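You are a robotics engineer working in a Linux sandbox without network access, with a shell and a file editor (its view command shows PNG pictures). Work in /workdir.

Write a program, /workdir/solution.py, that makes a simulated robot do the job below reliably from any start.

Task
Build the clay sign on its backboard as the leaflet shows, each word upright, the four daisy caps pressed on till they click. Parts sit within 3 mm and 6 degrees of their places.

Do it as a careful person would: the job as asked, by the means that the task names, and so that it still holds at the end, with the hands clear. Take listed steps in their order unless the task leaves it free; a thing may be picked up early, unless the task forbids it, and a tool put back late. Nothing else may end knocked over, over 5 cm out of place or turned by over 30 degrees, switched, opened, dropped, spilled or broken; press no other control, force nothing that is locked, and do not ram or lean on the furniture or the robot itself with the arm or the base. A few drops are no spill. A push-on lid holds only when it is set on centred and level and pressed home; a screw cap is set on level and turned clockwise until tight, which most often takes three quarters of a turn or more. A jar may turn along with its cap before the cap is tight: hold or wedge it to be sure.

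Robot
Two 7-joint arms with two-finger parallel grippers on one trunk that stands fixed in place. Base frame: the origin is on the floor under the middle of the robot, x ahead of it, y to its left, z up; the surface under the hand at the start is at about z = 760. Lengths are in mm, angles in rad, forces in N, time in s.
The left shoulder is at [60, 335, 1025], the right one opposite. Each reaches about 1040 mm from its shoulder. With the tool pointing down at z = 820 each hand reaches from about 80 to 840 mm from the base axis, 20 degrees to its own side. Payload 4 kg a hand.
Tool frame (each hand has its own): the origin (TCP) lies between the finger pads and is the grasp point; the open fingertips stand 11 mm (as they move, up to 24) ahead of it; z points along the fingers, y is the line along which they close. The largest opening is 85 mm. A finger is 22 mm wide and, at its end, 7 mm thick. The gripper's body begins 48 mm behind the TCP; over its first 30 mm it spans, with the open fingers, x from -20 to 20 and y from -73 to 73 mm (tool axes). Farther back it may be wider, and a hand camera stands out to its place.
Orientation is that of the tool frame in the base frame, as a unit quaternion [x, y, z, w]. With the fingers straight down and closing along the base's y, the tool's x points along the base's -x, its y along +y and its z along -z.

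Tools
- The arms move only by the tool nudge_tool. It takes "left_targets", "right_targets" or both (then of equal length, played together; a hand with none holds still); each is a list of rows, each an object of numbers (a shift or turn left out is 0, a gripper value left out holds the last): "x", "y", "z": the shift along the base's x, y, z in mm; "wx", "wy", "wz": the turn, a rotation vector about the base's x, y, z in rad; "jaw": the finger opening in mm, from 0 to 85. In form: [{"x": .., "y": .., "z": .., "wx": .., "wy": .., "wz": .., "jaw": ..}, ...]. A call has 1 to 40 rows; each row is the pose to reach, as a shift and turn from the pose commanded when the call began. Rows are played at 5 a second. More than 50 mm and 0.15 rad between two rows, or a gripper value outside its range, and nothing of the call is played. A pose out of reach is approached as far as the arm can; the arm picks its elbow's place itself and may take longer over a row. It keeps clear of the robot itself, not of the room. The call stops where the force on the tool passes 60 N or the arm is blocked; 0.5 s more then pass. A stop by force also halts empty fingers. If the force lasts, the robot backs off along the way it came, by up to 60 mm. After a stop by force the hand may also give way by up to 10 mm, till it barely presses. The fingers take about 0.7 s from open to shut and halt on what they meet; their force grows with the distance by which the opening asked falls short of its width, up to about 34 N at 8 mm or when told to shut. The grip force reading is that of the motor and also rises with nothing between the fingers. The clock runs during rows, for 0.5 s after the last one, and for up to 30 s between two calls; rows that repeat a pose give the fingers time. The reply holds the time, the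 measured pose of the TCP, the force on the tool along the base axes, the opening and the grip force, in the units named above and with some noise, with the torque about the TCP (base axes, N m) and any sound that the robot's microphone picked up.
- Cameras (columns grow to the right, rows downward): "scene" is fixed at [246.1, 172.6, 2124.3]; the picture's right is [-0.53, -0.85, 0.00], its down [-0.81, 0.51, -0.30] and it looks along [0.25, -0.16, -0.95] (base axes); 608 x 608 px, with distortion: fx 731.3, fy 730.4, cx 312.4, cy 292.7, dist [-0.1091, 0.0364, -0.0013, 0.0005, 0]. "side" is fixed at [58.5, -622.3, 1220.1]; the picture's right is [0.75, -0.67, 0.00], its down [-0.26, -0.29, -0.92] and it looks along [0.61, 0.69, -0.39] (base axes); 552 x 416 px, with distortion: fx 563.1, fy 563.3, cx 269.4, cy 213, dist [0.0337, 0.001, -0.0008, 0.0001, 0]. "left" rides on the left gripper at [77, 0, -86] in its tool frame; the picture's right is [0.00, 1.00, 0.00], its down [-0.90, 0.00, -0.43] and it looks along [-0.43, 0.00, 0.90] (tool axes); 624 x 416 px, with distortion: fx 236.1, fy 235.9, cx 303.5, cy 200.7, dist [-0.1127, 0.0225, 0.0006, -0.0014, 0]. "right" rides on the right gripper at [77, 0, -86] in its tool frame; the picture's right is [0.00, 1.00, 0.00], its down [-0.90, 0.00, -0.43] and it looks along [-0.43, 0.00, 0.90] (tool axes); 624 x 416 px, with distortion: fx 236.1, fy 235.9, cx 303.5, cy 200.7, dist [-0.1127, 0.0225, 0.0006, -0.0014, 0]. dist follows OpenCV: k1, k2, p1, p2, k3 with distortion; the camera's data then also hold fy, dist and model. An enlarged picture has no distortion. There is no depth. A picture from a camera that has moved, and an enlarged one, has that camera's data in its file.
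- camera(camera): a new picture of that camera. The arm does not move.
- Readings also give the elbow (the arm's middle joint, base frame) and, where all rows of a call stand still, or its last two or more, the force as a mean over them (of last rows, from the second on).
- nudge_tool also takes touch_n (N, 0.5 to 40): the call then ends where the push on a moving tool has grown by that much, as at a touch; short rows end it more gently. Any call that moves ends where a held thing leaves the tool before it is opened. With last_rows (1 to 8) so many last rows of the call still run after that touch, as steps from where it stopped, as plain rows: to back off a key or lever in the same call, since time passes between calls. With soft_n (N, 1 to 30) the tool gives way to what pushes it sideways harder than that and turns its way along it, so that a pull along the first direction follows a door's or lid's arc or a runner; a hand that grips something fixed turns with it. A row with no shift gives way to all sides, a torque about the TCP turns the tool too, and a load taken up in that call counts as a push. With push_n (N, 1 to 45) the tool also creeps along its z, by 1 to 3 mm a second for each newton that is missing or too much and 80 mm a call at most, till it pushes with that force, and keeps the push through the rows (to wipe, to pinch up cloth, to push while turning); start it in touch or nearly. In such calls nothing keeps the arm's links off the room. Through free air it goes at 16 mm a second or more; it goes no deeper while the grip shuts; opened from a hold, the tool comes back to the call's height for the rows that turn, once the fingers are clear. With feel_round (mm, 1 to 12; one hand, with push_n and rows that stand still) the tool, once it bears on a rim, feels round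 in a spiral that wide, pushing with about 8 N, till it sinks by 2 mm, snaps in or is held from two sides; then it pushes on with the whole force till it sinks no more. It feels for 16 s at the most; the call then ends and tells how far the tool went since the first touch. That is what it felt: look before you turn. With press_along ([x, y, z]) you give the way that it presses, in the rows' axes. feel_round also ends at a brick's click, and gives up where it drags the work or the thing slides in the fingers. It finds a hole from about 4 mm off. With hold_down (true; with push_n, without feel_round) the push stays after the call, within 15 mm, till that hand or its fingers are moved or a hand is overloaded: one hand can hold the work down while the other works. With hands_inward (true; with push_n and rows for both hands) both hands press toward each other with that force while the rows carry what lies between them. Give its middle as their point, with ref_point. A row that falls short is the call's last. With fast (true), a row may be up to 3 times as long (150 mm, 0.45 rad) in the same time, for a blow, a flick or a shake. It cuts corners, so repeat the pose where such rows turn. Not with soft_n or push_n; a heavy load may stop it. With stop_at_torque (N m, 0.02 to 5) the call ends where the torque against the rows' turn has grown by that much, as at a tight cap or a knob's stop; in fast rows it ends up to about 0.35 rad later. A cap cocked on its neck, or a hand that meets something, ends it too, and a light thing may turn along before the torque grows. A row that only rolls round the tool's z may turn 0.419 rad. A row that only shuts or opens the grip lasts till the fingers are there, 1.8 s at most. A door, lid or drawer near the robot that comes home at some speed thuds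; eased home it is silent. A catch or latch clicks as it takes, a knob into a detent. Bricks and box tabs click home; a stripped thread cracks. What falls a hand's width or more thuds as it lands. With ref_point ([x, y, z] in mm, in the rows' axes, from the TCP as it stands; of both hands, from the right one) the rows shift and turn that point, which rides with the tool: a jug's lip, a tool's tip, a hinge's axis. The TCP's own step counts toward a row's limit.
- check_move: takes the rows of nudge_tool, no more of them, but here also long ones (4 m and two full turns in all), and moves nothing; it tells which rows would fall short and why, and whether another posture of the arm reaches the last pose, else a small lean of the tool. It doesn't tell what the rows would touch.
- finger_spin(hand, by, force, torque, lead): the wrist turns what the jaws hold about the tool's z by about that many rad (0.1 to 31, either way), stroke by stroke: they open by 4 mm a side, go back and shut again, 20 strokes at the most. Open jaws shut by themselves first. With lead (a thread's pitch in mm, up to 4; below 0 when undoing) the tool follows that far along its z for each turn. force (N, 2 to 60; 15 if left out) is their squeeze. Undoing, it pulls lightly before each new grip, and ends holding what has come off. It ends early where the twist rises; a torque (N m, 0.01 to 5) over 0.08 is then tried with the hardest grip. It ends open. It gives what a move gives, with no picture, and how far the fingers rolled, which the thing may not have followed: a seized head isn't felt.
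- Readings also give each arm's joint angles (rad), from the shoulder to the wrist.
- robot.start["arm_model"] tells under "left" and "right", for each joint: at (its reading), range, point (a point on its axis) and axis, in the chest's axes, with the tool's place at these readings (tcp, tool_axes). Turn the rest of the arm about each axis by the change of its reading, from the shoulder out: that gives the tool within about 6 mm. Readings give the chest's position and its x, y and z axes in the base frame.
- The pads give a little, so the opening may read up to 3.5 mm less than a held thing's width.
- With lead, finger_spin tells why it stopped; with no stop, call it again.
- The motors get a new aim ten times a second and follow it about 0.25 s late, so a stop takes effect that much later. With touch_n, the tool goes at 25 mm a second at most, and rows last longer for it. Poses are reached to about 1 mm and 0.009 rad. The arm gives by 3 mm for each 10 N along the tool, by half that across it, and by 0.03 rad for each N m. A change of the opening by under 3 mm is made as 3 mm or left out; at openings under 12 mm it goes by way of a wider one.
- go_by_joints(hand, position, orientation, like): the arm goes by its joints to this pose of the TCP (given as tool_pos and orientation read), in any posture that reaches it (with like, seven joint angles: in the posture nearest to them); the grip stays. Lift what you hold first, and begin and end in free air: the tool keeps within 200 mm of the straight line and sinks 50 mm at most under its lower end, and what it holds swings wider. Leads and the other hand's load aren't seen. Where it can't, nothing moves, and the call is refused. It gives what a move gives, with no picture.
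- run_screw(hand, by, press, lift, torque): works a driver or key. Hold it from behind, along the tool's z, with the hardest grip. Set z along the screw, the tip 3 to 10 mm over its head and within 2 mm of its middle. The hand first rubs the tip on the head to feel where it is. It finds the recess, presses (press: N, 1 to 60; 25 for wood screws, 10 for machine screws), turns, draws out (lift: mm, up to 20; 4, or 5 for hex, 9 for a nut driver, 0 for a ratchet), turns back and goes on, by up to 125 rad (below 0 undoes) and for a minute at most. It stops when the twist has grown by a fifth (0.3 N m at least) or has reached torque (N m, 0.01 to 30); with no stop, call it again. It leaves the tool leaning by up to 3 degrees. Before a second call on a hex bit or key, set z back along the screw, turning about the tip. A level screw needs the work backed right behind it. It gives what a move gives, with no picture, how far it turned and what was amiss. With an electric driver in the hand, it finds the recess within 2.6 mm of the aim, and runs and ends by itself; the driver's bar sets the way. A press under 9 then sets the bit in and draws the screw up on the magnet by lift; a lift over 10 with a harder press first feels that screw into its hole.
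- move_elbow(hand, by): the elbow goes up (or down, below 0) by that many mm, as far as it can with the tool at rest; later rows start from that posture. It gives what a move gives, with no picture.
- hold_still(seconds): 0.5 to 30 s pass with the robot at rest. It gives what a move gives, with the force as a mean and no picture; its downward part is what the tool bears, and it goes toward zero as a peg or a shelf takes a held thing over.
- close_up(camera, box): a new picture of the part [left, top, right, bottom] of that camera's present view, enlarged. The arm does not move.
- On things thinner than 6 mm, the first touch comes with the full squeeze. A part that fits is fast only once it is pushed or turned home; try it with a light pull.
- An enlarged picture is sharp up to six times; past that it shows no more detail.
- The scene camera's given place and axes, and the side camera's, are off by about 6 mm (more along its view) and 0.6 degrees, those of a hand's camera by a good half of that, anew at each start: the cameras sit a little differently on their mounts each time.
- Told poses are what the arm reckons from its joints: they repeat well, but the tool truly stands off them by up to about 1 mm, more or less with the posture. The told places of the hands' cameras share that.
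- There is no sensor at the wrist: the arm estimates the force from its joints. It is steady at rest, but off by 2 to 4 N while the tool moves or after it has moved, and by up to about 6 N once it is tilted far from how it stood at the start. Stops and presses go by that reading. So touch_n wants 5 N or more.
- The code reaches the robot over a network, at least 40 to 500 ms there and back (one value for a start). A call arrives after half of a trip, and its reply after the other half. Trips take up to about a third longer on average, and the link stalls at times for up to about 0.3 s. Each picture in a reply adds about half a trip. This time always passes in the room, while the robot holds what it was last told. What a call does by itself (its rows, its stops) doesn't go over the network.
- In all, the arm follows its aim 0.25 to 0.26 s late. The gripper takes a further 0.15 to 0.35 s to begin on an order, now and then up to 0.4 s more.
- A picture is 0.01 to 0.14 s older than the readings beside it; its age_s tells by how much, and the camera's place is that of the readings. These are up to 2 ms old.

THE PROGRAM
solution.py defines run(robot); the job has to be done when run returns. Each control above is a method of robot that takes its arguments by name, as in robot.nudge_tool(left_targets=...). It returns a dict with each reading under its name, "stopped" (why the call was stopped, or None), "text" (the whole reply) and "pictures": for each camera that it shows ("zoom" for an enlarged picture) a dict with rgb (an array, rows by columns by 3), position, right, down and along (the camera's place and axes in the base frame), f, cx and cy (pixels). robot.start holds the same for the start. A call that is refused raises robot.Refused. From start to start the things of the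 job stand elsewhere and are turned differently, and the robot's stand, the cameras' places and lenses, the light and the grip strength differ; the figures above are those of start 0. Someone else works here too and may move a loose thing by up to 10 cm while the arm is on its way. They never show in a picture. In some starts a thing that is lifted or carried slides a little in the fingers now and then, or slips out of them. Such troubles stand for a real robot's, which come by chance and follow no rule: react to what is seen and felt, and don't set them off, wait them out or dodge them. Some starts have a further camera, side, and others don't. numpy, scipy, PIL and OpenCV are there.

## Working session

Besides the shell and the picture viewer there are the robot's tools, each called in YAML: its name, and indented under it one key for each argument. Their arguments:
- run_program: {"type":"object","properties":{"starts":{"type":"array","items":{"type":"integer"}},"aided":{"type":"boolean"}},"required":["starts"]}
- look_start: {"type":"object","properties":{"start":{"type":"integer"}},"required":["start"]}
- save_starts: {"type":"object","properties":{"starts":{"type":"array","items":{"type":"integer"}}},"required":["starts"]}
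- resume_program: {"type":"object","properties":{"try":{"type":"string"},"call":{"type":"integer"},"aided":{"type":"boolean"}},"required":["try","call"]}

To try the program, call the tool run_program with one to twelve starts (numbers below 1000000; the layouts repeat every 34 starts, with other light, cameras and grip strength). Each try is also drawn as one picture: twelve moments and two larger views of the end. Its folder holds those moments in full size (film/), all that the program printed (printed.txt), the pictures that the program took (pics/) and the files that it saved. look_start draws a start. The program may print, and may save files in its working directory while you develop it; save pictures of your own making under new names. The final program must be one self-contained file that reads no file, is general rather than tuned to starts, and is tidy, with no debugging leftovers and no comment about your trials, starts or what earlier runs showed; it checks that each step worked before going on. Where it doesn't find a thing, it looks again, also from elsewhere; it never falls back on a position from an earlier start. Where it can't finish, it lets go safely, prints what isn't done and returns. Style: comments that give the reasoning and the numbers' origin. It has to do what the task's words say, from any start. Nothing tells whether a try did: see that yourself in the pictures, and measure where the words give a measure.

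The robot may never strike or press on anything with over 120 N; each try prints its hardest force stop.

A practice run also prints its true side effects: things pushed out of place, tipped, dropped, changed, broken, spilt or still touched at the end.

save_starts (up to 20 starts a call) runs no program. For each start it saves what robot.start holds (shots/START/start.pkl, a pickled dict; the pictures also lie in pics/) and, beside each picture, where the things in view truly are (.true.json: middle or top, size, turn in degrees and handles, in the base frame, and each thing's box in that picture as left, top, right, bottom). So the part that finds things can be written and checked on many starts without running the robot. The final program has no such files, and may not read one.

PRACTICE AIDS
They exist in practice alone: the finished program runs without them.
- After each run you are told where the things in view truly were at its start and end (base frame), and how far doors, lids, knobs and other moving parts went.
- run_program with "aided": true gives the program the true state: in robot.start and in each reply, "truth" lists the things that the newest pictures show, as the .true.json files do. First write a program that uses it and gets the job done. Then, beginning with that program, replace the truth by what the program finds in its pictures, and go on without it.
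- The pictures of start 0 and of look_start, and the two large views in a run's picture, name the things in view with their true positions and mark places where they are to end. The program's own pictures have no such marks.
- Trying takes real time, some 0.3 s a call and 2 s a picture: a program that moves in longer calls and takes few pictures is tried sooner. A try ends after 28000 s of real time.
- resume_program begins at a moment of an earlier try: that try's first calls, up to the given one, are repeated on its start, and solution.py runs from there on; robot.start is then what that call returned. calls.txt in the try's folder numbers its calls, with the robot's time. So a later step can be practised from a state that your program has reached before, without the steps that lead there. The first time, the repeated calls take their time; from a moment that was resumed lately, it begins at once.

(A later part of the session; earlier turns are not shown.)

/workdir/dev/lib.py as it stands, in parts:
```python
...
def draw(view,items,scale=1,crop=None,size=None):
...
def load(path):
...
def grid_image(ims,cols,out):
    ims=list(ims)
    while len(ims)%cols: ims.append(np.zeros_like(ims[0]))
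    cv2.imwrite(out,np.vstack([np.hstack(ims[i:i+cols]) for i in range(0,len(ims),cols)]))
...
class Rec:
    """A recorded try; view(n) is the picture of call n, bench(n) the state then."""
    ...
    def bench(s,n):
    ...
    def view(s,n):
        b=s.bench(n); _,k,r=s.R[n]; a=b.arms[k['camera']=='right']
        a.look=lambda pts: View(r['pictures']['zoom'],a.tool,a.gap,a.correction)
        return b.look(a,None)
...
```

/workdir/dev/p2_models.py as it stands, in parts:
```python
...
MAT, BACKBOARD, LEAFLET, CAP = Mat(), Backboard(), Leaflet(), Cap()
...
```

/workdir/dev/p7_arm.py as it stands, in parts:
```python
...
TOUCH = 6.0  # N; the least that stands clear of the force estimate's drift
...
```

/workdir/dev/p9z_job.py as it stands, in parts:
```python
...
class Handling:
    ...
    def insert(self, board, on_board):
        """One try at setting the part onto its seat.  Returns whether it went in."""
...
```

```bash
cd /workdir; cat > dev/brief.sh <<'E'
#!/bin/bash
# anomalies of a run
for r in "$@"; do echo "== $r $(grep -o 'clock: [0-9.]*' $r/log.txt | tail -1) calls $(grep -c '^#' $r/log.txt)"
grep -n '^>>' $r/log.txt | sed 's/stopped in row.*tool got/TOUCH/' | awk '
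/SETBACK|felt|stray/ {print; next}
$2=="lower" && $5+0>2.2 && NR>4 && !(prev ~ /lower/ ) {print}
$2=="sight" && $3+0<0.65 {print}
$2=="board" && $3+0<0.6 {print}
$2=="inspect" && $0 ~ /\] 0\.[0-7][0-9] / {print}
$2=="pre-grasp" && $3+0<0.8 {print}
$2=="seated" && $0 ~ / 0\.[0-6][0-9] \[/ {print}
{prev=$0}' | cut -c1-180; done
E
chmod +x dev/brief.sh; dev/brief.sh runs/011_start{0,1,3,8,18}; sed -n 424,430p runs/011_start3/log.txt | cut -c1-500
```

```text
== runs/011_start0 clock: 838.0 calls 415
390:>> pre-grasp 0.78 [ 0.29  0.63 -0.07]
779:>> inspect daisy cap [ 528.71 -179.66  779.44] 0.78 (array([ 529.34, -182.43,  777.97]), array([-0.49,  0.87,  0.09]))
810:>> lower left left 3.63 TOUCH [0.5 2.5 1.7]
== runs/011_start1 clock: 1129.6 calls 566
150:>> SETBACK the fingers did not close on the long frame strip
203:>> lower left left 4.16 TOUCH [ 1.1 -1.   1.9]
213:>> lower left left 4.44 TOUCH [ 1.6 -1.7  0.4]
223:>> lower left left 4.67 TOUCH [ 1.4 -0.2  0.2]
235:>> SETBACK the upper long strip does not go in
479:>> lower right left 10.87 TOUCH [-0.2 -0.2  2.4]
482:>> SETBACK the long frame strip slipped out
599:>> lower right left 7.98 TOUCH [0.  0.7 1.9]
602:>> felt 0.38 stopped in row 2 (right hand): it sank and bears again, or is held from two sides; the commanded pose is now the measured one
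760:>> lower left left 2.51 None [ 1.5 -0.3  5.4]
944:>> inspect daisy cap [566.05 188.36 774.17] 0.74 (array([565.21, 186.79, 777.86]), array([0.56, 0.83, 0.1 ]))
973:>> lower left left 9.99 TOUCH [-0.6  0.9  2.5]
976:>> felt 3.69 stopped in row 2 (left hand): it sank and bears again, or is held from two sides; the commanded pose is now the measured one
1156:>> sight 0.64 [-0.79  0.14 -0.44  0.08  1.66  0.02] 0.67 [-0.26  0.12 -1.08  0.    2.82 -0.  ]
1199:>> board 0.58 0.68 [ 2.36 -0.97 -0.29  0.01] [ 3.53 -1.13  0.08]
== runs/011_start3 clock: 981.6 calls 494
158:>> lower left left 11.87 TOUCH [ 1.9 -0.4 -0.8]
177:>> lower left left 4.90 TOUCH [-0.7 -2.4 -0.7]
196:>> lower left left 4.88 TOUCH [-1.8 -0.7  1.5]
208:>> SETBACK the upper long strip does not go in
256:>> SETBACK the fingers did not close on the long frame strip
426:>> lower right left 9.53 TOUCH [ 0.1  1.1 -0.5]
429:>> felt 0.63 chest axes: [[1.0, 0.0, 0.0001], [0.0, 1.0, 0.0001], [-0.0001, -0.0001, 1.0]]
440:>> board 0.18 0.81 [ 2.04 -0.23 -0.13 -0.16] [-3.99 -5.73 -0.45]
713:>> SETBACK the left hand was stopped in row 25 (left hand): the held thing left the tool; the commanded pose is now the measured one
825:>> lower right left 5.26 TOUCH [ 1.4 -0.1  0. ]
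828:>> felt 0.16 stopped in row 2 (right hand): it sank and bears again, or is held from two sides; the commanded pose is now the measured one
886:>> lower right left 5.41 TOUCH [-0.2  0.1 -1.8]
889:>> felt 1.21 stopped in row 2 (right hand): it sank and bears again, or is held from two sides; the commanded pose is now the measured one
939:>> board 0.18 0.94 [ 0.25 -0.53  0.   -0.06] [-1.16 -3.88 -0.79]
1052:>> board 0.52 0.45 [-0.12  0.01 -0.58 -0.2 ] [ 2.58 76.56 -0.38]
1053:>> seated short strip 2 0.68 [-0.26  0.27  0.2 ] 6.67
== runs/011_start8 clock: 868.7 calls 476
213:>> lower right left 8.79 TOUCH [ 0.5 -0.1  0. ]
216:>> felt -0.01 stopped in row 2 (right hand): it sank and bears again, or is held from two sides; the commanded pose is now the measured one
227:>> board 0.26 0.84 [ 0.26  0.21 -0.03  0.03] [-2.39  0.46  1.07]
373:>> lower right left 7.64 TOUCH [0.6 1.  0.4]
376:>> felt 0.14 stopped in row 2 (right hand): it sank and bears again, or is held from two sides; the commanded pose is now the measured one
618:>> pre-grasp 0.10 [ 0.02 -0.18  0.01]
619:>> SETBACK the daisy cap has been moved
676:>> lower right left 6.02 TOUCH [ 1.8 -0.5  0.7]
679:>> felt 1.42 stopped in row 2 (right hand): it sank and bears again, or is held from two sides; the commanded pose is now the measured one
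876:>> pre-grasp 0.78 [-0.75  0.32  0.03]
888:>> sight 0.53 [ 0.15 -0.95  0.19 -0.8  -0.22  0.36] 0.52 [11.07  0.94 -7.85 -0.61 17.1   0.46]
900:>> SETBACK the daisy cap has shifted in the fingers
928:>> inspect daisy cap [ 533.82 -283.44  774.18] 0.76 (array([ 532.59, -281.91,  777.74]), array([0.01, 1.  , 0.03]))
935:>> pre-grasp 0.77 [-0.52  0.37  0.05]
950:>> lower left left 2.60 None [0.7 1.2 5.6]
== runs/011_start18 clock: 715.6 calls 410
305:>> lower left left 2.70 None [-0.7  0.2  2.9]
306:>> SETBACK the fingers met something beside the short frame strip
344:>> lower right left 2.39 None [ 0.6 -0.4  4.8]
668:>> inspect daisy cap [ 667.79 -356.57  765.86] 0.78 (array([ 666.64, -353.48,  769.5 ]), array([ 0.01, -1.  ,  0.04]))
#198 nudge_tool {'right_targets': (9, {'x': 0.0, 'y': 0.0, 'z': -11.3, 'wx': 0.0, 'wy': 0.0, 'wz': 0.0}), 'touch_n': 6.0}
   [627.0, 71.5, 817.6] [0.1, 1.1, -0.5] [-0.17, 0.03, -0.17] 14.0 28.2 [0.445, 1.14, -0.634, 0.838, 0.705, 1.229, 2.183] | clock: 409.2 / stopped in row 6 (right hand): the force on the tool changed by as much as was asked; the commanded pose now lies on the row's line, as far along as the tool got
>> lower right left 9.53 stopped in row 6 (right hand): the force on the tool changed by as much as was asked; the commanded pose now lies on the row's line, as far along as the tool got [ 0.1  1.1 -0.5]
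#199 nudge_tool {'right_targets': (2, {'x': 0.0, 'y': 0.0, 'z': 0.0, 'wx': 0.0, 'wy': 0.0, 'wz': 0.0}), 'push_n': 8, 'feel_round': 3, 'press_along': [0, 0, -1]}
   [620.8, 65.0, 808.7] [4.8, -0.3, 5.9] [-0.47, 0.31, -0.07] 14.0 28.3 [0.429, 1.126, -0.625, 0.904, 0.703, 1.183, 2.159] | clock: 418.1 / the right tool went since the first touch: [-5.7, -6.2, -0.2]
>> felt 0.63 chest axes: [[1.0, 0.0, 0.0001], [0.0, 1.0, 0.0001], [-0.0001, -0.0001, 1.0]]
#200 nudge_tool {'right_targets': (4, {'x': 0.0, 'y': 0.0, 'z': 0.0, 'wx': 0.0, 'wy': 0.0, 'wz': 0.0, 'jaw': 20.0})}
```

```bash
cd /workdir; show(){ sed -n "$2,$3p" runs/011_start$1/log.txt | sed 's/stopped in row.*tool got/TOUCH/; s/the commanded pose.*measured one//' | awk '/^>>/ || /went since/' | sed 's/^   \(\[[^]]*\]\).*clock/   \1/' | cut -c1-170; echo; }; show 1 570 615; show 1 940 990; show 3 800 835; show 3 860 940; show 8 185 228; show 8 345 388; show 8 650 690
```

```text
>> pre-grasp 0.96 [-0.29  0.35  0.03]
>> lower right left 0.14 None [-0.4 -1.2  1.2]
>> gripped 14.10 14 [-0.6 -1.   1.3]
>> sight 0.97 [ 0.52  0.3   0.3   0.39 -0.16  0.09] 0.98 [ 0.23  0.32  0.72  0.39 -0.43  0.1 ]
>> board 0.85 0.85 [0.47 0.28 0.08 0.02] [0.48 0.3  0.02]
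>> lower right left 0.28 None [0.7 0.2 1.8]
>> line-up [1.02 0.9 ]
>> line-up [0.62 0.28]
>> lower right left 7.98 TOUCH [0.  0.7 1.9]
   [628.8, 44.0, 808.5]: 642.5 / the right tool went since the first touch: [-0.2, -1.2, -7.7] / stopped in row 2 (right hand): it sank and bears again, or is held from t
>> felt 0.38 stopped in row 2 (right hand): it sank and bears again, or is held from two sides; 
>> board 0.85 0.84 [ 0.34 -0.93 -0.22 -0.09] [ 0.32 -0.99 -0.14]
>> seated short strip 2 0.91 [ 0.43 -0.44 -0.04] 1.23

>> inspect daisy cap [566.05 188.36 774.17] 0.74 (array([565.21, 186.79, 777.86]), array([0.56, 0.83, 0.1 ]))
>> PLAN daisy cap left pitch -22.00 lean 61.85 [-8.    0.   22.27] depth 8.00 lower right cap cost 4.99
>> pre-grasp 0.80 [0.75 0.58 0.03]
>> lower left left 0.59 None [0.5 1.  1.8]
>> gripped 18.10 18 [0.2 1.4 1.3]
>> sight 0.71 [ 1.03  0.43  0.09  1.61  0.54 -0.65] 0.74 [ 4.09  0.5  -3.35  1.56  3.01 -0.74]
>> board 0.94 0.94 [ 1.49 -0.2   0.01  0.05] [ 1.54 -0.23  0.04]
>> lower left left 0.69 None [-0.6  0.8  2.5]
>> line-up [0.45 0.4 ]
>> lower left left 9.99 TOUCH [-0.6  0.9  2.5]
   [578.3, -103.3, 816.8]: 920.4 / the left tool went since the first touch: [-3.5, 0.5, -6.2] / stopped in row 2 (left hand): it sank and bears again, or is held from tw
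>> felt 3.69 stopped in row 2 (left hand): it sank and bears again, or is held from two sides; 
>> lower left left 5.48 TOUCH [ 0.  -1.   2.2]
>> press 15 2.08 [-3.9  2.4 14.6] 

>> pre-grasp 0.99 [ 0.07  0.07 -0.03]
>> lower right left -1.20 None [ 2.2  1.1 -0.5]
>> gripped 18.00 18 [ 2.1  0.9 -0.4]
>> sight 0.85 [-0.57 -0.01  0.16  0.22 -0.19  0.09] 0.85 [-1.04 -0.03  0.83  0.26 -0.06  0.11]
>> board 1.00 1.00 [ 0.27 -0.16 -0.    0.08] [ 0.23 -0.18  0.15]
>> lower right left -1.14 None [ 1.9 -1.2 -0.3]
>> line-up [0.29 0.26]
>> lower right left 5.26 TOUCH [ 1.4 -0.1  0. ]
   [581.0, -10.5, 818.0]: 765.4 / the right tool went since the first touch: [-2.7, -2.6, -0.3] / stopped in row 2 (right hand): it sank and bears again, or is held from 
>> felt 0.16 stopped in row 2 (right hand): it sank and bears again, or is held from two sides; 

>> pre-grasp 0.99 [ 0.13 -0.09 -0.  ]
>> lower right left -0.17 None [ 1.5  0.8 -2. ]
>> gripped 17.30 18 [ 1.5  0.6 -1.9]
>> sight 0.69 [ 0.01  0.63 -0.01  0.29  0.23  0.04] 0.69 [ 0.15  0.61 -0.06  0.41  0.97  0.04]
>> board 0.94 0.93 [-1.64 -1.96 -0.03 -0.23] [-3.5  -1.96 -0.29]
>> lower right left 0.91 None [ 2.3 -0.1 -1.6]
>> line-up [0.33 0.33]
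>> lower right left 5.41 TOUCH [-0.2  0.1 -1.8]
   [651.5, -10.8, 818.7]: 817.7 / the right tool went since the first touch: [-4.1, -3.5, 0.2] / stopped in row 2 (right hand): it sank and bears again, or is held from t
>> felt 1.21 stopped in row 2 (right hand): it sank and bears again, or is held from two sides; 
>> lower right left 4.45 TOUCH [1.3 0.1 0.1]
>> press 15 0.35 [-3.6 -3.  14.9] 
>> press 25 0.05 [-7.2 -4.9 25.2] 
>> press 35 -0.45 [-11.4  -7.4  35.8] snap
>> inspect daisy cap [ 740.36 -172.45  774.57] 0.98 (array([ 740.28, -171.98,  774.28]), array([-0., -0.,  1.]))
>> PLAN daisy cap right pitch 15.00 lean 15.09 [-6.    0.   22.27] depth 8.00 lower left cap cost 1.99
>> pre-grasp 0.99 [-0.2  -0.13  0.02]
>> lower right left 0.05 None [ 1.8 -0.3 -0.9]
>> gripped 18.00 18 [ 1.9 -0.3 -0.8]
>> sight 0.76 [-0.01  0.51  0.22 -0.22 -0.1  -0.21] 0.78 [-0.35  0.44  0.71 -0.05  0.14 -0.07]
>> board 0.18 0.94 [ 0.25 -0.53  0.   -0.06] [-1.16 -3.88 -0.79]

>> lower right left -0.14 None [0.9 0.  0.8]
>> gripped 14.00 14 [0.8 0.2 1.3]
>> sight 0.98 [ 0.11  0.51  0.21 -0.03 -0.03 -0.  ] 0.98 [-0.09  0.51  0.49 -0.03 -0.24  0.01]
>> board 0.90 0.88 [ 0.31  0.4  -0.28 -0.08] [ 0.24  0.45 -0.09]
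>> lower right left 0.19 None [0.4 0.8 1.4]
>> line-up [0.62 0.73]
>> line-up [0.99 1.1 ]
>> line-up [0.52 0.53]
>> lower right left 8.79 TOUCH [ 0.5 -0.1  0. ]
   [576.9, 67.6, 807.3]: 193.2 / the right tool went since the first touch: [-5.2, -0.5, -8.8] / stopped in row 2 (right hand): it sank and bears again, or is held from t
>> felt -0.01 stopped in row 2 (right hand): it sank and bears again, or is held from two sides; 
>> board 0.26 0.84 [ 0.26  0.21 -0.03  0.03] [-2.39  0.46  1.07]
>> seated short strip 1 0.94 [ 0.69 -0.03 -0.28] 1.28

>> PLAN short frame strip right pitch -7.00 lean 9.71 [ 0.    0.   22.34] depth 6.57 short strip 4 cost 0.79
>> pre-grasp 0.99 [-0.14 -0.01 -0.03]
>> lower right left 0.01 None [-0.6  0.2  1. ]
>> gripped 14.00 14 [-0.8  0.4  1.2]
>> sight 0.98 [-0.37 -0.19  0.08  0.2  -0.1   0.19] 0.98 [-0.54 -0.19  0.3   0.19 -0.23  0.19]
>> board 0.88 0.87 [-0.69  0.25 -0.26 -0.18] [-0.49  0.32 -0.25]
>> lower right left 0.24 None [ 0.6  0.2 -0.1]
>> line-up [0.43 0.64]
>> lower right left 7.64 TOUCH [0.6 1.  0.4]
   [582.4, -147.4, 806.9]: 306.8 / the right tool went since the first touch: [-0.6, -0.9, -7.3] / stopped in row 2 (right hand): it sank and bears again, or is held from
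>> felt 0.14 stopped in row 2 (right hand): it sank and bears again, or is held from two sides; 
>> board 0.92 0.92 [-0.39  0.09 -0.12 -0.12] [-0.36  0.09 -0.13]
>> seated short strip 4 0.96 [-0.01 -0.65  0.2 ] 0.36

>> pre-grasp 0.96 [-0.2  -0.19 -0.03]
>> lower right left 0.18 None [-0.1 -0.2  1.1]
>> gripped 18.00 18 [-0.2 -0.1  1.2]
>> sight 0.81 [ 0.07  0.06  0.05  0.06  0.02 -0.  ] 0.81 [-0.1   0.07  0.36  0.06  0.18 -0.  ]
>> board 0.85 0.88 [ 0.54  0.43 -0.1  -0.07] [ 0.73  0.49 -0.21]
>> lower right left 0.82 None [2.5 0.1 1.6]
>> line-up [0.67 0.66]
>> lower right left 6.02 TOUCH [ 1.8 -0.5  0.7]
   [542.4, -152.5, 819.1]: 543.9 / the right tool went since the first touch: [-1.4, -1.9, -4.4] / stopped in row 2 (right hand): it sank and bears again, or is held from
>> felt 1.42 stopped in row 2 (right hand): it sank and bears again, or is held from two sides; 
>> lower right left 4.73 TOUCH [ 0.5 -1.5  1.9]
```

```bash
cd /workdir; ls shots/1 shots/1/pics; python3 -c "
import json
d=json.load(open('shots/1/pics/000_left.true.json'))
print(json.dumps(d)[:1800])"; ls runs/011_start1 | head -20; cat runs/011_start1/printed.txt | cut -c1-300 | head -40
```

```text
shots/1:
pics
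start.pkl

shots/1/pics:
000_left.json
000_left.png
000_left.true.json
000_right.json
000_right.png
000_right.true.json
000_scene.json
000_scene.png
000_scene.true.json
000_side.json
000_side.png
000_side.true.json
{"time_s": 0.0, "things": [{"name": "long frame strip", "centre": [743.0, 10.0, 773.0], "size": [229.0, 14.0, 9.0], "yaw": -89.0, "tilt": 0, "foot_top_z": [769.0, 778.0], "box": [215, 277, 303, 288]}, {"name": "long frame strip", "centre": [791.0, 5.0, 773.0], "size": [229.0, 14.0, 9.0], "yaw": -91.0, "tilt": 0, "foot_top_z": [769.0, 778.0], "box": [209, 294, 301, 303]}, {"name": "short frame strip", "centre": [664.0, -294.0, 771.0], "size": [14.0, 56.0, 9.0], "yaw": -62.0, "tilt": 21, "foot_top_z": [760.0, 782.0], "box": [98, 238, 119, 263]}, {"name": "short frame strip", "centre": [537.0, -235.0, 773.0], "size": [14.0, 56.0, 9.0], "yaw": 132.0, "tilt": 0, "foot_top_z": [769.0, 778.0], "box": [96, 184, 126, 211]}, {"name": "short frame strip", "centre": [501.0, -136.0, 764.0], "size": [14.0, 56.0, 9.0], "yaw": 3.0, "tilt": 180, "foot_top_z": [760.0, 769.0], "box": [140, 172, 173, 183]}, {"name": "short frame strip", "centre": [658.0, -161.0, 773.0], "size": [14.0, 56.0, 9.0], "yaw": -21.0, "tilt": 0, "foot_top_z": [769.0, 778.0], "box": [149, 243, 178, 259]}, {"name": "word tile", "centre": [729.0, 298.0, 777.0], "size": [55.0, 55.0, 16.0], "yaw": -32.0, "tilt": 0, "foot_top_z": [769.0, 785.0], "box": [364, 261, 390, 293]}, {"name": "word tile", "centre": [762.0, 200.0, 777.0], "size": [55.0, 55.0, 16.0], "yaw": -95.0, "tilt": 0, "foot_top_z": [769.0, 785.0], "box": [322, 277, 352, 302]}, {"name": "word tile", "centre": [531.0, 285.0, 777.0], "size": [55.0, 55.0, 16.0], "yaw": 165.0, "tilt": 0, "foot_top_z": [769.0, 785.0], "box": [372, 174, 414, 211]}, {"name":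 "daisy cap", "centre": [601.0, -216.0, 775.0], "size": [18.0, 18.0, 13.0], "yaw": 66.0, "tilt": 0, "foot_top_z": [769.0, 782.0], "box": [124, 223, 136, 233]}, {"name": "daisy cap", "centre": [748.0, -278.0, 775
calls.txt
film
film.png
log.txt
pics
printed.txt
replies.pkl
solution.py
Setback: the fingers did not close on the long frame strip.
Setback: the upper long strip does not go in.
Setback: the long frame strip slipped out.
The sign is finished.
```

```bash
cd /workdir; sed -n 293,348p runs/011_start18/log.txt | cut -c1-260; echo; sed -n 868,960p runs/011_start8/log.txt | grep -n '^>>' | cut -c1-200
```

```text
>> inspect short frame strip [400.96 -74.99 773.71] 0.95 (array([401.99, -77.91, 773.52]), array([0.01, 0.  , 1.  ]))
>> PLAN short frame strip left pitch 0.00 lean 0.67 [-8.    0.   22.34] depth 6.50 short strip 3 cost 1.09
#141 nudge_tool {'right_targets': (12, {'x': 27.078, 'y': -429.612, 'z': 196.285, 'wx': 0.0, 'wy': 0.0, 'wz': 0.054})}
   [429.5, -499.5, 1029.9] [-0.7, -0.4, -0.6] [-0.03, -0.02, 0.02] 85.0 0.1 [-0.831, 0.298, -0.525, 1.602, 0.15, 1.281, 1.503] | clock: 247.5
#142 nudge_tool {'left_targets': (19, {'x': -28.672, 'y': -585.784, 'z': -201.932, 'wx': -0.006, 'wy': 0.01, 'wz': -0.463, 'jaw': 26.0})}
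   [401.4, -86.7, 827.9] [0.4, 1.2, -0.4] [-0.19, -0.07, -0.04] 26.1 0.0 [0.597, 0.833, -0.508, 1.447, 0.438, 0.983, 0.471] | clock: 251.9
#143 close_up {'camera': 'left', 'box': [246, 156, 350, 282]}
>> pre-grasp 0.98 [-0.92  1.13 -0.02]
#144 nudge_tool {'left_targets': (5, {'x': -0.92, 'y': 1.126, 'z': -22.173, 'wx': -0.0, 'wy': 0.0, 'wz': 0.0}), 'touch_n': 6.0}
   [400.1, -85.4, 805.5] [-0.6, -0.5, 0.4] [-0.03, -0.28, 0.27] 26.1 0.1 [0.604, 0.86, -0.492, 1.471, 0.454, 0.932, 0.457] | clock: 253.5
#145 nudge_tool {'left_targets': (8, {'x': 0.0, 'y': 0.0, 'z': -10.0, 'wx': 0.0, 'wy': -0.0, 'wz': 0.0}), 'touch_n': 6.0}
   [401.0, -86.1, 798.6] [-0.7, 0.2, 2.9] [-0.15, -0.35, 0.23] 26.1 0.9 [0.607, 0.869, -0.485, 1.478, 0.461, 0.909, 0.45] | clock: 255.7
>> lower left left 2.70 None [-0.7  0.2  2.9]
>> SETBACK the fingers met something beside the short frame strip
#146 nudge_tool {'left_targets': (17, {'x': 29.0, 'y': 586.1, 'z': 231.4, 'wx': 0.006, 'wy': -0.01, 'wz': 0.463})}
   [430.0, 500.3, 1026.7] [-0.4, 1.9, 0.6] [-0.23, -0.21, 0.22] 26.1 0.0 [-0.754, 0.286, -0.421, 1.613, 0.12, 1.265, 1.536] | clock: 260.4
#147 nudge_tool {'left_targets': (19, {'x': -11.488, 'y': -377.661, 'z': -42.49, 'wx': -0.0, 'wy': 0.0, 'wz': -2.116, 'jaw': 85.0})}
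   [418.4, 123.4, 984.8] [0.6, 0.5, 0.1] [-0.27, -0.04, 0.25] 85.0 0.1 [-0.152, 0.487, -0.993, 1.67, 0.426, 1.222, 2.395] | clock: 265.5
#148 close_up {'camera': 'left', 'box': [102, 0, 500, 291]}
#149 nudge_tool {'left_targets': (7, {'x': 200.191, 'y': 1.714, 'z': 0.001, 'wx': 0.0, 'wy': 0.0, 'wz': 0.178, 'jaw': 85.0})}
   [618.1, 125.1, 984.4] [-0.2, 0.7, -0.6] [-0.18, -0.33, -0.09] 85.0 0.0 [0.042, 0.852, -0.796, 0.951, 0.569, 1.52, 2.494] | clock: 267.5
#150 close_up {'camera': 'left', 'box': [100, 0, 500, 293]}
#151 nudge_tool {'left_targets': (15, {'x': -188.703, 'y': 375.647, 'z': 45.789, 'wx': 0.0, 'wy': 0.0, 'wz': 1.938})}
   [428.8, 501.1, 1030.7] [1.1, -0.5, -1.3] [0.25, -0.35, -0.02] 85.0 0.1 [-0.742, 0.283, -0.401, 1.602, 0.113, 1.279, 1.545] | clock: 271.2
#152 nudge_tool {'right_targets': (17, {'x': -11.382, 'y': 294.506, 'z': -45.782, 'wx': 0.0, 'wy': 0.0, 'wz': 1.911, 'jaw': 85.0})}
   [418.1, -205.8, 984.1] [-0.8, -1.2, -1.2] [0.12, -0.01, -0.11] 85.0 0.0 [-0.417, 0.414, -1.031, 1.772, 0.379, 1.18, 2.405] | clock: 275.9
#153 close_up {'camera': 'right', 'box': [113, 0, 497, 293]}
#154 nudge_tool {'right_targets': (7, {'x': 199.918, 'y': -1.251, 'z': 0.001, 'wx': 0.0, 'wy': 0.0, 'wz': -0.12, 'jaw': 85.0})}
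   [617.7, -206.8, 984.3] [0.5, -0.3, -1.3] [-0.11, 0.1, 0.06] 85.0 0.0 [-0.14, 0.808, -0.824, 1.061, 0.553, 1.482, 2.459] | clock: 277.9
#155 close_up {'camera': 'right', 'box': [111, 0, 493, 292]}
>> board 0.76 0.74 [-0.37  0.27 -0.42 -0.02] [-0.41  0.25  0.03]
>> parts False two[624. 130. 777.] one[414. 172. 777.] thr[360.  20. 768.] sho[401. -74. 774.] sho[ 427. -346.  765.] dai[ 356. -179.  766.] dai[ 668. -357.  766.] dai[ 539. -254.  775.] dai[ 643. -261.  775.]
#156 nudge_tool {'right_targets': (8, {'x': -168.516, 'y': 50.078, 'z': -125.504, 'wx': 0.0, 'wy': 0.0, 'wz': -0.011, 'jaw': 85.0})}
   [449.6, -156.9, 858.7] [-0.5, 0.0, -1.2] [0.06, 0.07, -0.01] 85.0 0.1 [-0.115, 0.667, -0.805, 1.826, 0.592, 0.913, 2.046] | clock: 295.6
#157 close_up {'camera': 'right', 'box': [326, 29, 484, 196]}
#158 nudge_tool {'right_targets': (6, {'x': 20.944, 'y': 148.531, 'z': 0.0, 'wx': 0.0, 'wy': 0.0, 'wz': -0.0, 'jaw': 85.0})}
   [470.5, -7.9, 859.0] [0.3, 0.1, -1.0] [-0.07, -0.08, -0.08] 85.0 0.0 [0.246, 0.822, -0.75, 1.48, 0.595, 1.08, 1.885] | clock: 297.4
#159 close_up {'camera': 'right', 'box': [127, 28, 286, 194]}
#160 nudge_tool {'right_targets': (5, {'x': -74.835, 'y': -65.19, 'z': -25.0, 'wx': 0.0, 'wy': 0.0, 'wz': 0.0, 'jaw': 85.0})}
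   [395.4, -73.3, 834.2] [0.2, 0.3, -1.2] [0.06, 0.16, -0.1] 85.0 0.0 [0.147, 0.693, -0.756, 1.868, 0.621, 0.838, 1.784] | clock: 299.1
#161 close_up {'camera': 'right', 'box': [223, 130, 387, 276]}
>> inspect short frame strip [401.08 -74.02 773.71] 0.97 (array([402.25, -77.32, 773.88]), array([-0.03,  0.  ,  1.  ]))
>> PLAN short frame strip right pitch 0.00 lean 1.75 [ 0.    0.   22.34] depth 6.50 short strip 3 cost 0.76
#162 nudge_tool {'right_targets': (17, {'x': 5.444, 'y': -3.91, 'z': -4.703, 'wx': 0.02, 'wy': -0.027, 'wz': -1.545, 'jaw': 21.0})}
   [400.9, -77.4, 829.3] [-1.1, -0.6, -0.8] [0.14, -0.15, -0.2] 20.7 0.1 [0.436, 0.576, -0.307, 1.906, 0.307, 0.679, 0.525] | clock: 304.9
#163 close_up {'camera': 'right', 'box': [253, 149, 357, 269]}
>> pre-grasp 0.98 [-0.13 -0.44 -0.  ]
#164 nudge_tool {'right_targets': (5, {'x': -0.129, 'y': -0.442, 'z': -22.799, 'wx': -0.0, 'wy': -0.0, 'wz': -0.0}), 'touch_n': 6.0}
   [401.4, -78.0, 806.6] [-0.8, -1.2, 0.1] [0.15, 0.15, 0.15] 20.7 0.0 [0.454, 0.621, -0.284, 1.925, 0.33, 0.618, 0.504] | clock: 306.5
#165 nudge_tool {'right_targets': (8, {'x': 0.0, 'y': 0.0, 'z': -10.0, 'wx': -0.0, 'wy': -0.0, 'wz': -0.0}), 'touch_n': 6.0}
   [401.6, -77.4, 798.6] [0.6, -0.4, 4.8] [0.1, -0.09, 0.02] 21.1 1.1 [0.454, 0.635, -0.278, 1.934, 0.337, 0.59, 0.501] | clock: 308.7
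>> lower right left 2.39 None [ 0.6 -0.4  4.8]
#166 nudge_tool {'right_targets': (1, {'x': 0.0, 'y': 0.0, 'z': 1.0, 'wx': 0.0, 'wy': 0.0, 'wz': 0.0})}
   [400.9, -77.4, 798.8] [0.7, 0.4, 1.9] [0.0, -0.02, -0.09] 21.1 0.5 [0.454, 0.635, -0.279, 1.934, 0.335, 0.592, 0.501] | clock: 309.4
#167 nudge_tool {'right_targets': (4, {'x': 0.0, 'y': 0.0, 'z': 0.0, 'wx': 0.0, 'wy': 0.0, 'wz': 0.0, 'jaw': 6.0})}
   [400.8, -77.9, 797.9] [-0.5, 0.0, -0.1] [-0.05, -0.05, -0.13] 14.0 26.4 [0.456, 0.637, -0.278, 1.934, 0.337, 0.592, 0.501] | clock: 311.2

2:>> inspect daisy cap [ 528.97 -279.57  779.8 ] 0.81 (array([ 532.92, -282.2 ,  777.4 ]), array([0.03, 1.  , 0.08]))
3:>> PLAN daisy cap left pitch -22.00 lean 61.26 [-6.    0.   22.27] depth 8.00 upper left cap cost 6.38
9:>> pre-grasp 0.78 [-0.75  0.32  0.03]
14:>> lower left left 0.25 None [0.2 3.4 0.7]
17:>> gripped 18.00 18 [0.1 3.3 1. ]
21:>> sight 0.53 [ 0.15 -0.95  0.19 -0.8  -0.22  0.36] 0.52 [11.07  0.94 -7.85 -0.61 17.1   0.46]
28:>> lower left left -0.13 None [-0.2  2.1  0.2]
33:>> SETBACK the daisy cap has shifted in the fingers
50:>> board 0.90 0.90 [ 0.38 -1.28 -0.11 -0.2 ] [ 0.36 -1.36 -0.26]
51:>> parts False dai[ 534. -283.  774.]
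61:>> inspect daisy cap [ 533.82 -283.44  774.18] 0.76 (array([ 532.59, -281.91,  777.74]), array([0.01, 1.  , 0.03]))
62:>> PLAN daisy cap left pitch -52.00 lean 36.30 [ 0.    0.   23.27] depth 7.50 [634.42 200.24 777.16] cost 8.42
68:>> pre-grasp 0.77 [-0.52  0.37  0.05]
73:>> lower left left 0.51 None [-1.7  2.2 -0.3]
76:>> gripped 17.30 18 [-1.8  2.1 -0.3]
83:>> lower left left 2.60 None [0.7 1.2 5.6]
```

```bash
cd /workdir; cat > /tmp/t20.py <<'E'
import sys; sys.path.insert(0,'/workdir/dev')
from lib import *
R=Rec('011_start18')
ims=[]
for n in (143,161,163):
    v=R.view(n); b=R.bench(n)
    im=draw(v,[(p.model,p.place) for p in b.parts if np.linalg.norm(p.position-(402,-77,773))<10]+[(MAT,b.mat)])
    s=560/max(im.shape[:2]); im=cv2.resize(im,None,fx=s,fy=s); c=np.zeros((560,560,3),np.uint8); c[:im.shape[0],:im.shape[1]]=im[:560,:560]; ims.append(c)
print(b.mat,b.board)
grid_image(ims,3,'/tmp/a.png')
E
python3 /tmp/t20.py
```

```text
[[ -0.     1.    -0.   518.66]
 [ -1.    -0.     0.   -40.44]
 [  0.     0.     1.   769.21]
 [  0.     0.     0.     1.  ]] [[ -0.     1.     0.   479.6 ]
 [ -1.    -0.    -0.   -40.52]
 [ -0.    -0.     1.   781.21]
 [  0.     0.     0.     1.  ]]
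```

View /tmp/a.png

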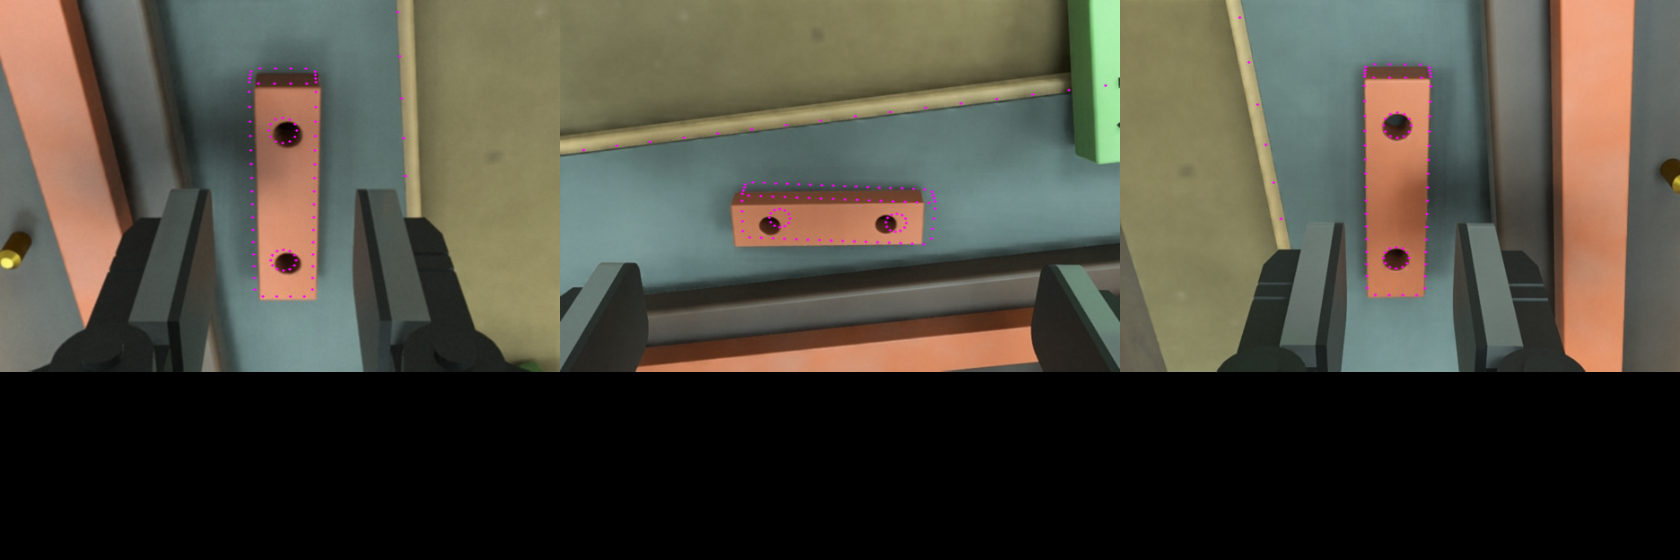

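```bash
cd /workdir; show(){ sed -n "$2,$3p" runs/011_start$1/log.txt | sed 's/stopped in row.*tool got/TOUCH/; s/the commanded pose.*measured one//' | awk '/^>>/ || /went since/' | sed 's/^   \(\[[^]]*\]\).*clock/   \1/' | cut -c1-200; echo; }; show 1 446 560; show 3 690 790; show 3 1020 1100; sed -n 708,713p runs/011_start3/log.txt | cut -c1-300
```

```text
>> inspect long frame strip [797.86  -4.72 773.09] 0.96 (array([797.79,  -4.58, 773.41]), array([-0.04, -0.  ,  1.  ]))
>> PLAN long frame strip right pitch -7.00 lean 15.69 [-7.    0.   25.34] depth 4.36 upper long strip cost 8.51
>> pre-grasp 0.95 [ 0.24  0.02 -0.05]
>> lower right left -0.20 None [-0.7  0.4  2.5]
>> gripped 14.50 14 [-0.4  0.1  2.7]
>> sight 0.74 [-0.34  0.45 -0.34 -0.19  0.74 -1.02] 0.95 [ 7.91  0.07 -6.33 -0.1  -0.77 -0.77]
>> board 0.88 0.86 [ 0.12  0.14  0.13 -0.03] [ 0.18  0.13 -0.07]
>> lower right left -3.53 stopped in row 4 (right hand): the held thing left the tool;  [-0.5  1.2  0.3]
>> line-up [0.48 1.91]
>> line-up [0.33 0.33]
>> lower right left 10.87 TOUCH [-0.2 -0.2  2.4]
>> SETBACK the long frame strip slipped out
>> board 0.72 0.72 [ 0.45 -0.02  0.04  0.03] [ 0.46 -0.04  0.04]
>> parts False lon[667.  24. 785.] two[640. 220. 777.] one[730. 298. 777.] thr[532. 285. 777.] sho[ 664. -297.  764.] sho[ 535. -236.  773.] sho[ 671. -170.  773.] sho[ 502. -137.  764.] dai[566. 188.
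>> inspect long frame strip [666.6   24.49 785.02] 0.94 (array([666.25,  20.42, 785.49]), array([ 0.02, -0.  ,  1.  ]))
>> PLAN long frame strip left pitch 7.00 lean 7.01 [-7.    0.   21.34] depth 6.73 upper long strip cost 0.83
>> pre-grasp 0.96 [ 0.13 -0.19  0.02]
>> lower left left -0.12 None [1.8 1.4 0.5]
>> gripped 14.10 14 [1.7 1.3 0.6]
>> sight 0.97 [-0.22 -0.1  -0.09  0.03 -0.11 -0.26] 0.99 [ 0.05 -0.11 -2.34  0.03 -1.36 -0.25]
>> board 0.88 0.88 [ 0.4   0.16  0.18 -0.  ] [0.34 0.19 0.02]
>> lower left left -0.23 None [ 0.6  0.5 -1. ]
>> line-up [0.65 0.58]
>> lower left left 0.47 None [0.2 1.1 1.7]
>> board 0.85 0.79 [ 0.39  0.5   0.47 -0.  ] [0.33 0.4  0.01]
>> seated upper long strip 0.91 [0.12 0.17 0.09] 0.40

>> inspect three-tree tile [585.48 380.97 776.92] 0.94 (array([585.42, 380.52, 776.56]), array([0., 0., 1.]))
>> PLAN three-tree tile left pitch 0.00 lean 0.16 [ 0.    0.   21.15] depth 6.68 three-tree tile cost 0.68
>> pre-grasp 0.98 [0.79 0.4  0.06]
>> lower left left -0.41 None [-2.9 -0.6  1.4]
>> gripped 55.10 55 [-2.8 -0.5  1.3]
>> SETBACK the left hand was stopped in row 25 (left hand): the held thing left the tool; 
>> board 0.68 0.71 [-0.04 -0.22 -0.    0.08] [-0.02 -0.2   0.1 ]
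>> parts False thr[625.  31. 789.] dai[816. -49. 775.] dai[ 722. -115.  775.] dai[ 740. -172.  775.] dai[696. -55. 775.]
>> inspect three-tree tile [624.63  30.87 788.92] 0.93 (array([623.63,  30.59, 788.54]), array([-0., -0.,  1.]))
>> PLAN three-tree tile left pitch 0.00 lean 0.19 [ 0.    0.   23.15] depth 4.77 three-tree tile cost 1.94
>> pre-grasp 0.98 [-0.3  -0.11 -0.04]
>> lower left left 0.01 None [-1.  -2.3  1.1]
>> gripped 55.40 55 [-0.9 -1.9  1. ]
>> sight 0.98 [-0.63  0.47  0.16 -0.29 -0.03  0.02] 0.98 [-0.66  0.47  0.19 -0.29 -0.05  0.02]
>> board 0.78 0.77 [-0.75  0.42 -0.22  0.1 ] [-0.87  0.45  0.15]
>> lower left left -0.05 None [-1.2 -3.8  0.1]
>> line-up [0.54 0.68]
>> lower left left 0.15 None [-0.3 -2.6  0.4]
>> board 0.85 0.82 [-0.69 -0.39 -0.53  0.17] [-0.92 -0.29  0.3 ]
>> seated three-tree tile 0.93 [-0.15  0.84 -0.17] 0.33

>> lower left left 3.79 TOUCH [-1.3 -1.8  1. ]
>> press 15 0.29 [-6.2 -0.3 14.9] 
>> press 25 -0.71 [-10.2   0.9  25.1] snap
>> board 0.83 0.61 [-0.08 -0.7  -0.33 -0.2 ] [-0.6  -8.84 -0.36]
>> seated lower long strip 0.75 [ 0.27 -0.01  0.33] 0.61
>> board 0.83 0.61 [-0.08 -0.7  -0.33 -0.2 ] [-0.6  -8.84 -0.36]
>> seated upper long strip 0.93 [ 0.3  -0.01  0.23] 3.04
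>> board 0.83 0.61 [-0.08 -0.7  -0.33 -0.2 ] [-0.6  -8.84 -0.36]
>> seated short strip 1 0.99 [-0.16  0.6  -0.19] 4.14
>> board 0.83 0.61 [-0.08 -0.7  -0.33 -0.2 ] [-0.6  -8.84 -0.36]
>> seated short strip 2 0.73 [-0.32  0.89  0.06] 6.37
>> board 0.52 0.45 [-0.12  0.01 -0.58 -0.2 ] [ 2.58 76.56 -0.38]
>> seated short strip 2 0.68 [-0.26  0.27  0.2 ] 6.67
>> board 0.81 0.79 [ 0.28 -0.59 -0.55 -0.39] [ 0.29 -0.81 -0.54]
>> seated short strip 2 0.78 [-0.17  0.3   0.57] 3.34
>> board 0.83 0.61 [-0.08 -0.7  -0.33 -0.2 ] [-0.6  -8.84 -0.36]
>> seated one-tree tile 0.96 [-0.1   0.1  -0.04] 0.37
>> board 0.83 0.61 [-0.08 -0.7  -0.33 -0.2 ] [-0.6  -8.84 -0.36]
>> seated two-tree tile 0.94 [-0.42 -0.16  0.1 ] 0.89
>> board 0.83 0.61 [-0.08 -0.7  -0.33 -0.2 ] [-0.6  -8.84 -0.36]
>> seated lower left cap 0.91 [-0.12  0.22  0.21] 1.69
>> board 0.83 0.61 [-0.08 -0.7  -0.33 -0.2 ] [-0.6  -8.84 -0.36]
>> seated upper left cap 0.93 [0.26 0.06 0.21] 1.59
>> board 0.89 0.86 [ 0.09 -0.84 -0.34 -0.23] [ 0.15 -0.76 -0.32]
>> seated short strip 3 0.77 [-0.17  0.91  0.48] 9.93
>> board 0.77 0.72 [-0.41 -0.54 -0.42 -0.02] [-0.72 -0.33  0.16]
>> seated short strip 3 0.80 [-0.41  0.17  0.14] 4.88
>> board 0.89 0.86 [ 0.09 -0.84 -0.34 -0.23] [ 0.15 -0.76 -0.32]
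>> seated short strip 4 0.98 [-0.14 -0.19 -0.17] 2.70
>> board 0.89 0.86 [ 0.09 -0.84 -0.34 -0.23] [ 0.15 -0.76 -0.32]
>> seated three-tree tile 0.98 [0.12 0.85 0.14] 0.49
>> board 0.89 0.86 [ 0.09 -0.84 -0.34 -0.23] [ 0.15 -0.76 -0.32]
>> seated lower right cap 0.94 [ 0.   -0.01  0.41] 1.07
>> board 0.89 0.86 [ 0.09 -0.84 -0.34 -0.23] [ 0.15 -0.76 -0.32]
>> seated upper right cap 0.96 [ 0.41 -0.19  0.15] 1.31

#328 nudge_tool {'left_targets': (4, {'x': 0.0, 'y': 0.0, 'z': 0.0, 'wx': 0.0, 'wy': 0.0, 'wz': 0.0, 'jaw': 47.0})}
   [585.8, 380.6, 797.6] [-2.8, -0.5, 1.3] [0.13, -0.39, 0.16] 55.1 40.4 [-0.445, 0.89, -0.614, 1.517, 0.592, 0.929, 2.136] | clock: 651.5
>> gripped 55.10 55 [-2.8 -0.5  1.3]
#329 nudge_tool {'left_targets': (25, {'x': 38.007, 'y': -351.452, 'z': 47.384, 'wx': 0.002, 'wy': 0.002, 'wz': 2.484})}
   [623.3, 28.7, 845.2] [-0.9, -1.7, -0.1] [0.21, -0.17, 0.02] 46.4 0.1 [0.49, 0.96, 0.003, 0.972, -0.003, 1.21, -0.476] | clock: 657.0 / stopped in row 25 (left hand): the held thing left the tool; the commanded pose is now the measured one
>> SETBACK the left hand was stopped in row 25 (left hand): the held thing left the tool; the commanded pose is now the measured one
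```

```bash
cd /workdir; cat /tmp/t16.py; python3 - <<'E'
import json,glob
for n in range(34):
    T={}
    for f in glob.glob(f'shots/{n}/pics/*.true.json'):
        for t in json.load(open(f))['things']: T[(t['name'],tuple(t['centre']))]=t
    print(n,[ (k[0][:4],k[1][:2]) for k in T if k[0].startswith(('long','back','leaf'))], [ (k[0][:3],T[k].get('tilt')) for k in T if T[k].get('tilt',0)>30 and T[k].get('tilt')<175 or (T[k].get('tilt',0)>=175 and not 'strip' in k[0])])
E
```

```text
exec(open('/tmp/t14.py').read().split("if __name__")[0])
for s,y in ((1,10),(3,110),(33,-90)):
    b=bench(s); R90=turn(-Z*np.pi/2)
    b.mat=pose((670,y,769),R90); b.board=pose((630,y,781),R90); b.leaflet=pose((850,y,760),R90)
    b.parts=[Part(LONG_STRIP,pose((743,y,773.5),turn(-Z*89*DEG)),1),Part(LONG_STRIP,pose((791,y-5,773.5),turn(-Z*91*DEG)),1)]
    for part in list(b.parts): show(b,part,[x for x in b.steps[0] if not x.filled],str(part.position))
0 [('long', (693.0, 60.0)), ('long', (741.0, 55.0))] [('sho', 90), ('dai', 180)]
1 [('long', (743.0, 10.0)), ('long', (791.0, 5.0))] [('dai', 150)]
2 [('long', (693.0, 60.0)), ('long', (741.0, 55.0))] []
3 [('long', (743.0, 110.0)), ('long', (791.0, 105.0))] [('sho', 90)]
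4 [('long', (593.0, -40.0)), ('long', (641.0, -45.0))] []
5 [('long', (693.0, 10.0)), ('long', (741.0, 5.0))] [('dai', 180)]
6 [('long', (593.0, 10.0)), ('long', (641.0, 5.0))] [('dai', 87)]
7 [('long', (693.0, -40.0)), ('long', (741.0, -45.0))] []
8 [('long', (693.0, -40.0)), ('long', (741.0, -45.0))] [('dai', 180), ('dai', 180)]
9 [('long', (643.0, -90.0)), ('long', (691.0, -95.0))] [('dai', 180)]
10 [('long', (643.0, 60.0)), ('long', (691.0, 55.0))] [('sho', 35), ('dai', 180), ('dai', 180)]
11 [('long', (643.0, -90.0)), ('long', (691.0, -95.0))] [('sho', 32), ('sho', 41), ('dai', 180)]
12 [('long', (684.0, -87.0)), ('long', (741.0, -95.0))] [('dai', 180)]
13 [('long', (643.0, 60.0)), ('long', (691.0, 55.0))] []
14 [('long', (593.0, 110.0)), ('long', (648.0, 65.0))] [('dai', 180)]
15 [('long', (693.0, -40.0)), ('long', (741.0, -45.0))] []
16 [('long', (643.0, 60.0)), ('long', (691.0, 55.0))] [('dai', 180)]
17 [('long', (643.0, 10.0)), ('long', (691.0, 5.0))] []
18 [('long', (593.0, -40.0)), ('long', (641.0, -45.0))] [('dai', 90)]
19 [('long', (593.0, 110.0)), ('long', (641.0, 105.0))] [('sho', 34)]
20 [('long', (693.0, 110.0)), ('long', (741.0, 105.0))] [('dai', 31)]
21 [('long', (743.0, 110.0)), ('long', (791.0, 105.0))] [('dai', 180)]
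22 [('long', (643.0, -90.0)), ('long', (691.0, -95.0))] [('dai', 180)]
23 [('long', (693.0, 60.0)), ('long', (741.0, 55.0))] [('sho', 32), ('dai', 180)]
24 [('long', (593.0, 10.0)), ('long', (641.0, 5.0))] [('dai', 90)]
25 [('long', (693.0, -40.0)), ('long', (741.0, -45.0))] [('sho', 31)]
26 [('long', (689.0, 135.0)), ('long', (741.0, 105.0))] [('dai', 180)]
27 [('long', (643.0, 110.0)), ('long', (691.0, 105.0))] [('dai', 90)]
28 [('long', (643.0, -40.0)), ('long', (691.0, -45.0))] []
29 [('long', (693.0, -90.0)), ('long', (741.0, -95.0))] []
30 [('long', (693.0, 60.0)), ('long', (741.0, 55.0))] []
31 [('long', (593.0, 60.0)), ('long', (641.0, 55.0))] [('sho', 31), ('dai', 180), ('dai', 180), ('dai', 180)]
32 [('long', (693.0, 10.0)), ('long', (741.0, 5.0))] [('dai', 87)]
33 [('long', (743.0, -90.0)), ('long', (791.0, -95.0))] [('dai', 34)]
```

```bash
cd /workdir; cat /tmp/t14.py | head -50; cp -r dev /tmp/dev_011
```

```text
import sys; sys.path.insert(0,'/workdir/dev')
from lib import *
import time
class R: pass
def bench(s):
    r=R(); r.start=pickle.load(open(f'/workdir/shots/{s}/start.pkl','rb')); return Bench(r)
def show(b,part,seats,tag):
    for k in range(4):
        t0=time.time(); P=Planner(b,part,seats).plan()
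        if P is None: print('   ',tag,'NO PLAN %.1fs'%(time.time()-t0)); return False
        h=P.hold; gt=P.goal@inverse(h.place); roll=angle_between((P.tool@h.place)[:3,2],part.place[:3,2])/DEG
        print('   ',tag,P.arm.name[0],'w%d pitch %.0f aside %.0f past %.0f depth %.1f roll %.0f open %d lean %.0f->%.0f'%(h.width,h.pitch/DEG,h.place[0,3],fingertip(h.width)-h.place[2,3],h.depth,min(roll,180-roll),P.opening,lean_of(P.tool)/DEG,lean_of(gt)/DEG),P.seat.name if P.seat else ('stop %s tilt %.0f low %.1f'%(P.goal[:2,3].round(),angle_between(P.goal[:3,2],Z)/DEG,apply(P.goal,part.model.solid.surface(5))[:,2].min()-b.mat[2,3])),'cost %.1f %.1fs'%(P.cost,time.time()-t0))
        if P.seat: P.seat.filled=True; b.parts.remove(part); return True
        part.place=settled(part.model,P.goal,b.mat[2,3]); tag='   ..'
def settled(model,goal,z):
    n=regrips_left(model,goal)[0]; a=goal[:3,2]
    t=Z*np.sign(a[2]) if n!=1 else unit(a*(1,1,0))
    p=pose(goal[:3,3],turn_onto(a,t)@goal[:3,:3]); p[2,3]+=z-apply(p,model.solid.surface(5))[:,2].min(); return p
if __name__=='__main__':
  for f in sets():
    s=int(f.split('start')[1].split('/')[0])
    if str(s) not in sys.argv[1:]: continue
    d=load(f); vs=d['groups']['survey']; b=bench(s); b.board=d['board']
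    b.mat,sc=fit(MAT,d['mat'],vs,WIDE+COARSE,ON_ITS_LEVEL); b.leaflet=find_leaflet(vs,b.mat)
    b.parts=survey(vs,b.mat,110,b.lookalikes()); print('==',s)
    for step in b.steps:
        for _ in step:
            part=[p for p in b.parts if p.model is step[0].model][0]
            for tag,g in d['groups'].items():
                if len(tag)==2 and np.linalg.norm(part.position-tag[1])<15:
                    for v in g: v.cover=v.cover if v.cover is not None else vs[0].cover
                    part.place=measure(part.model,g,part.position,24,b.mat,b.lookalikes())[0]
            if not show(b,part,[x for x in step if not x.filled],'%s %s t%.0f'%(part.model.name[:5],part.position[:2].round(),angle_between(part.place[:3,2],Z)/DEG)): b.parts.remove(part)
```

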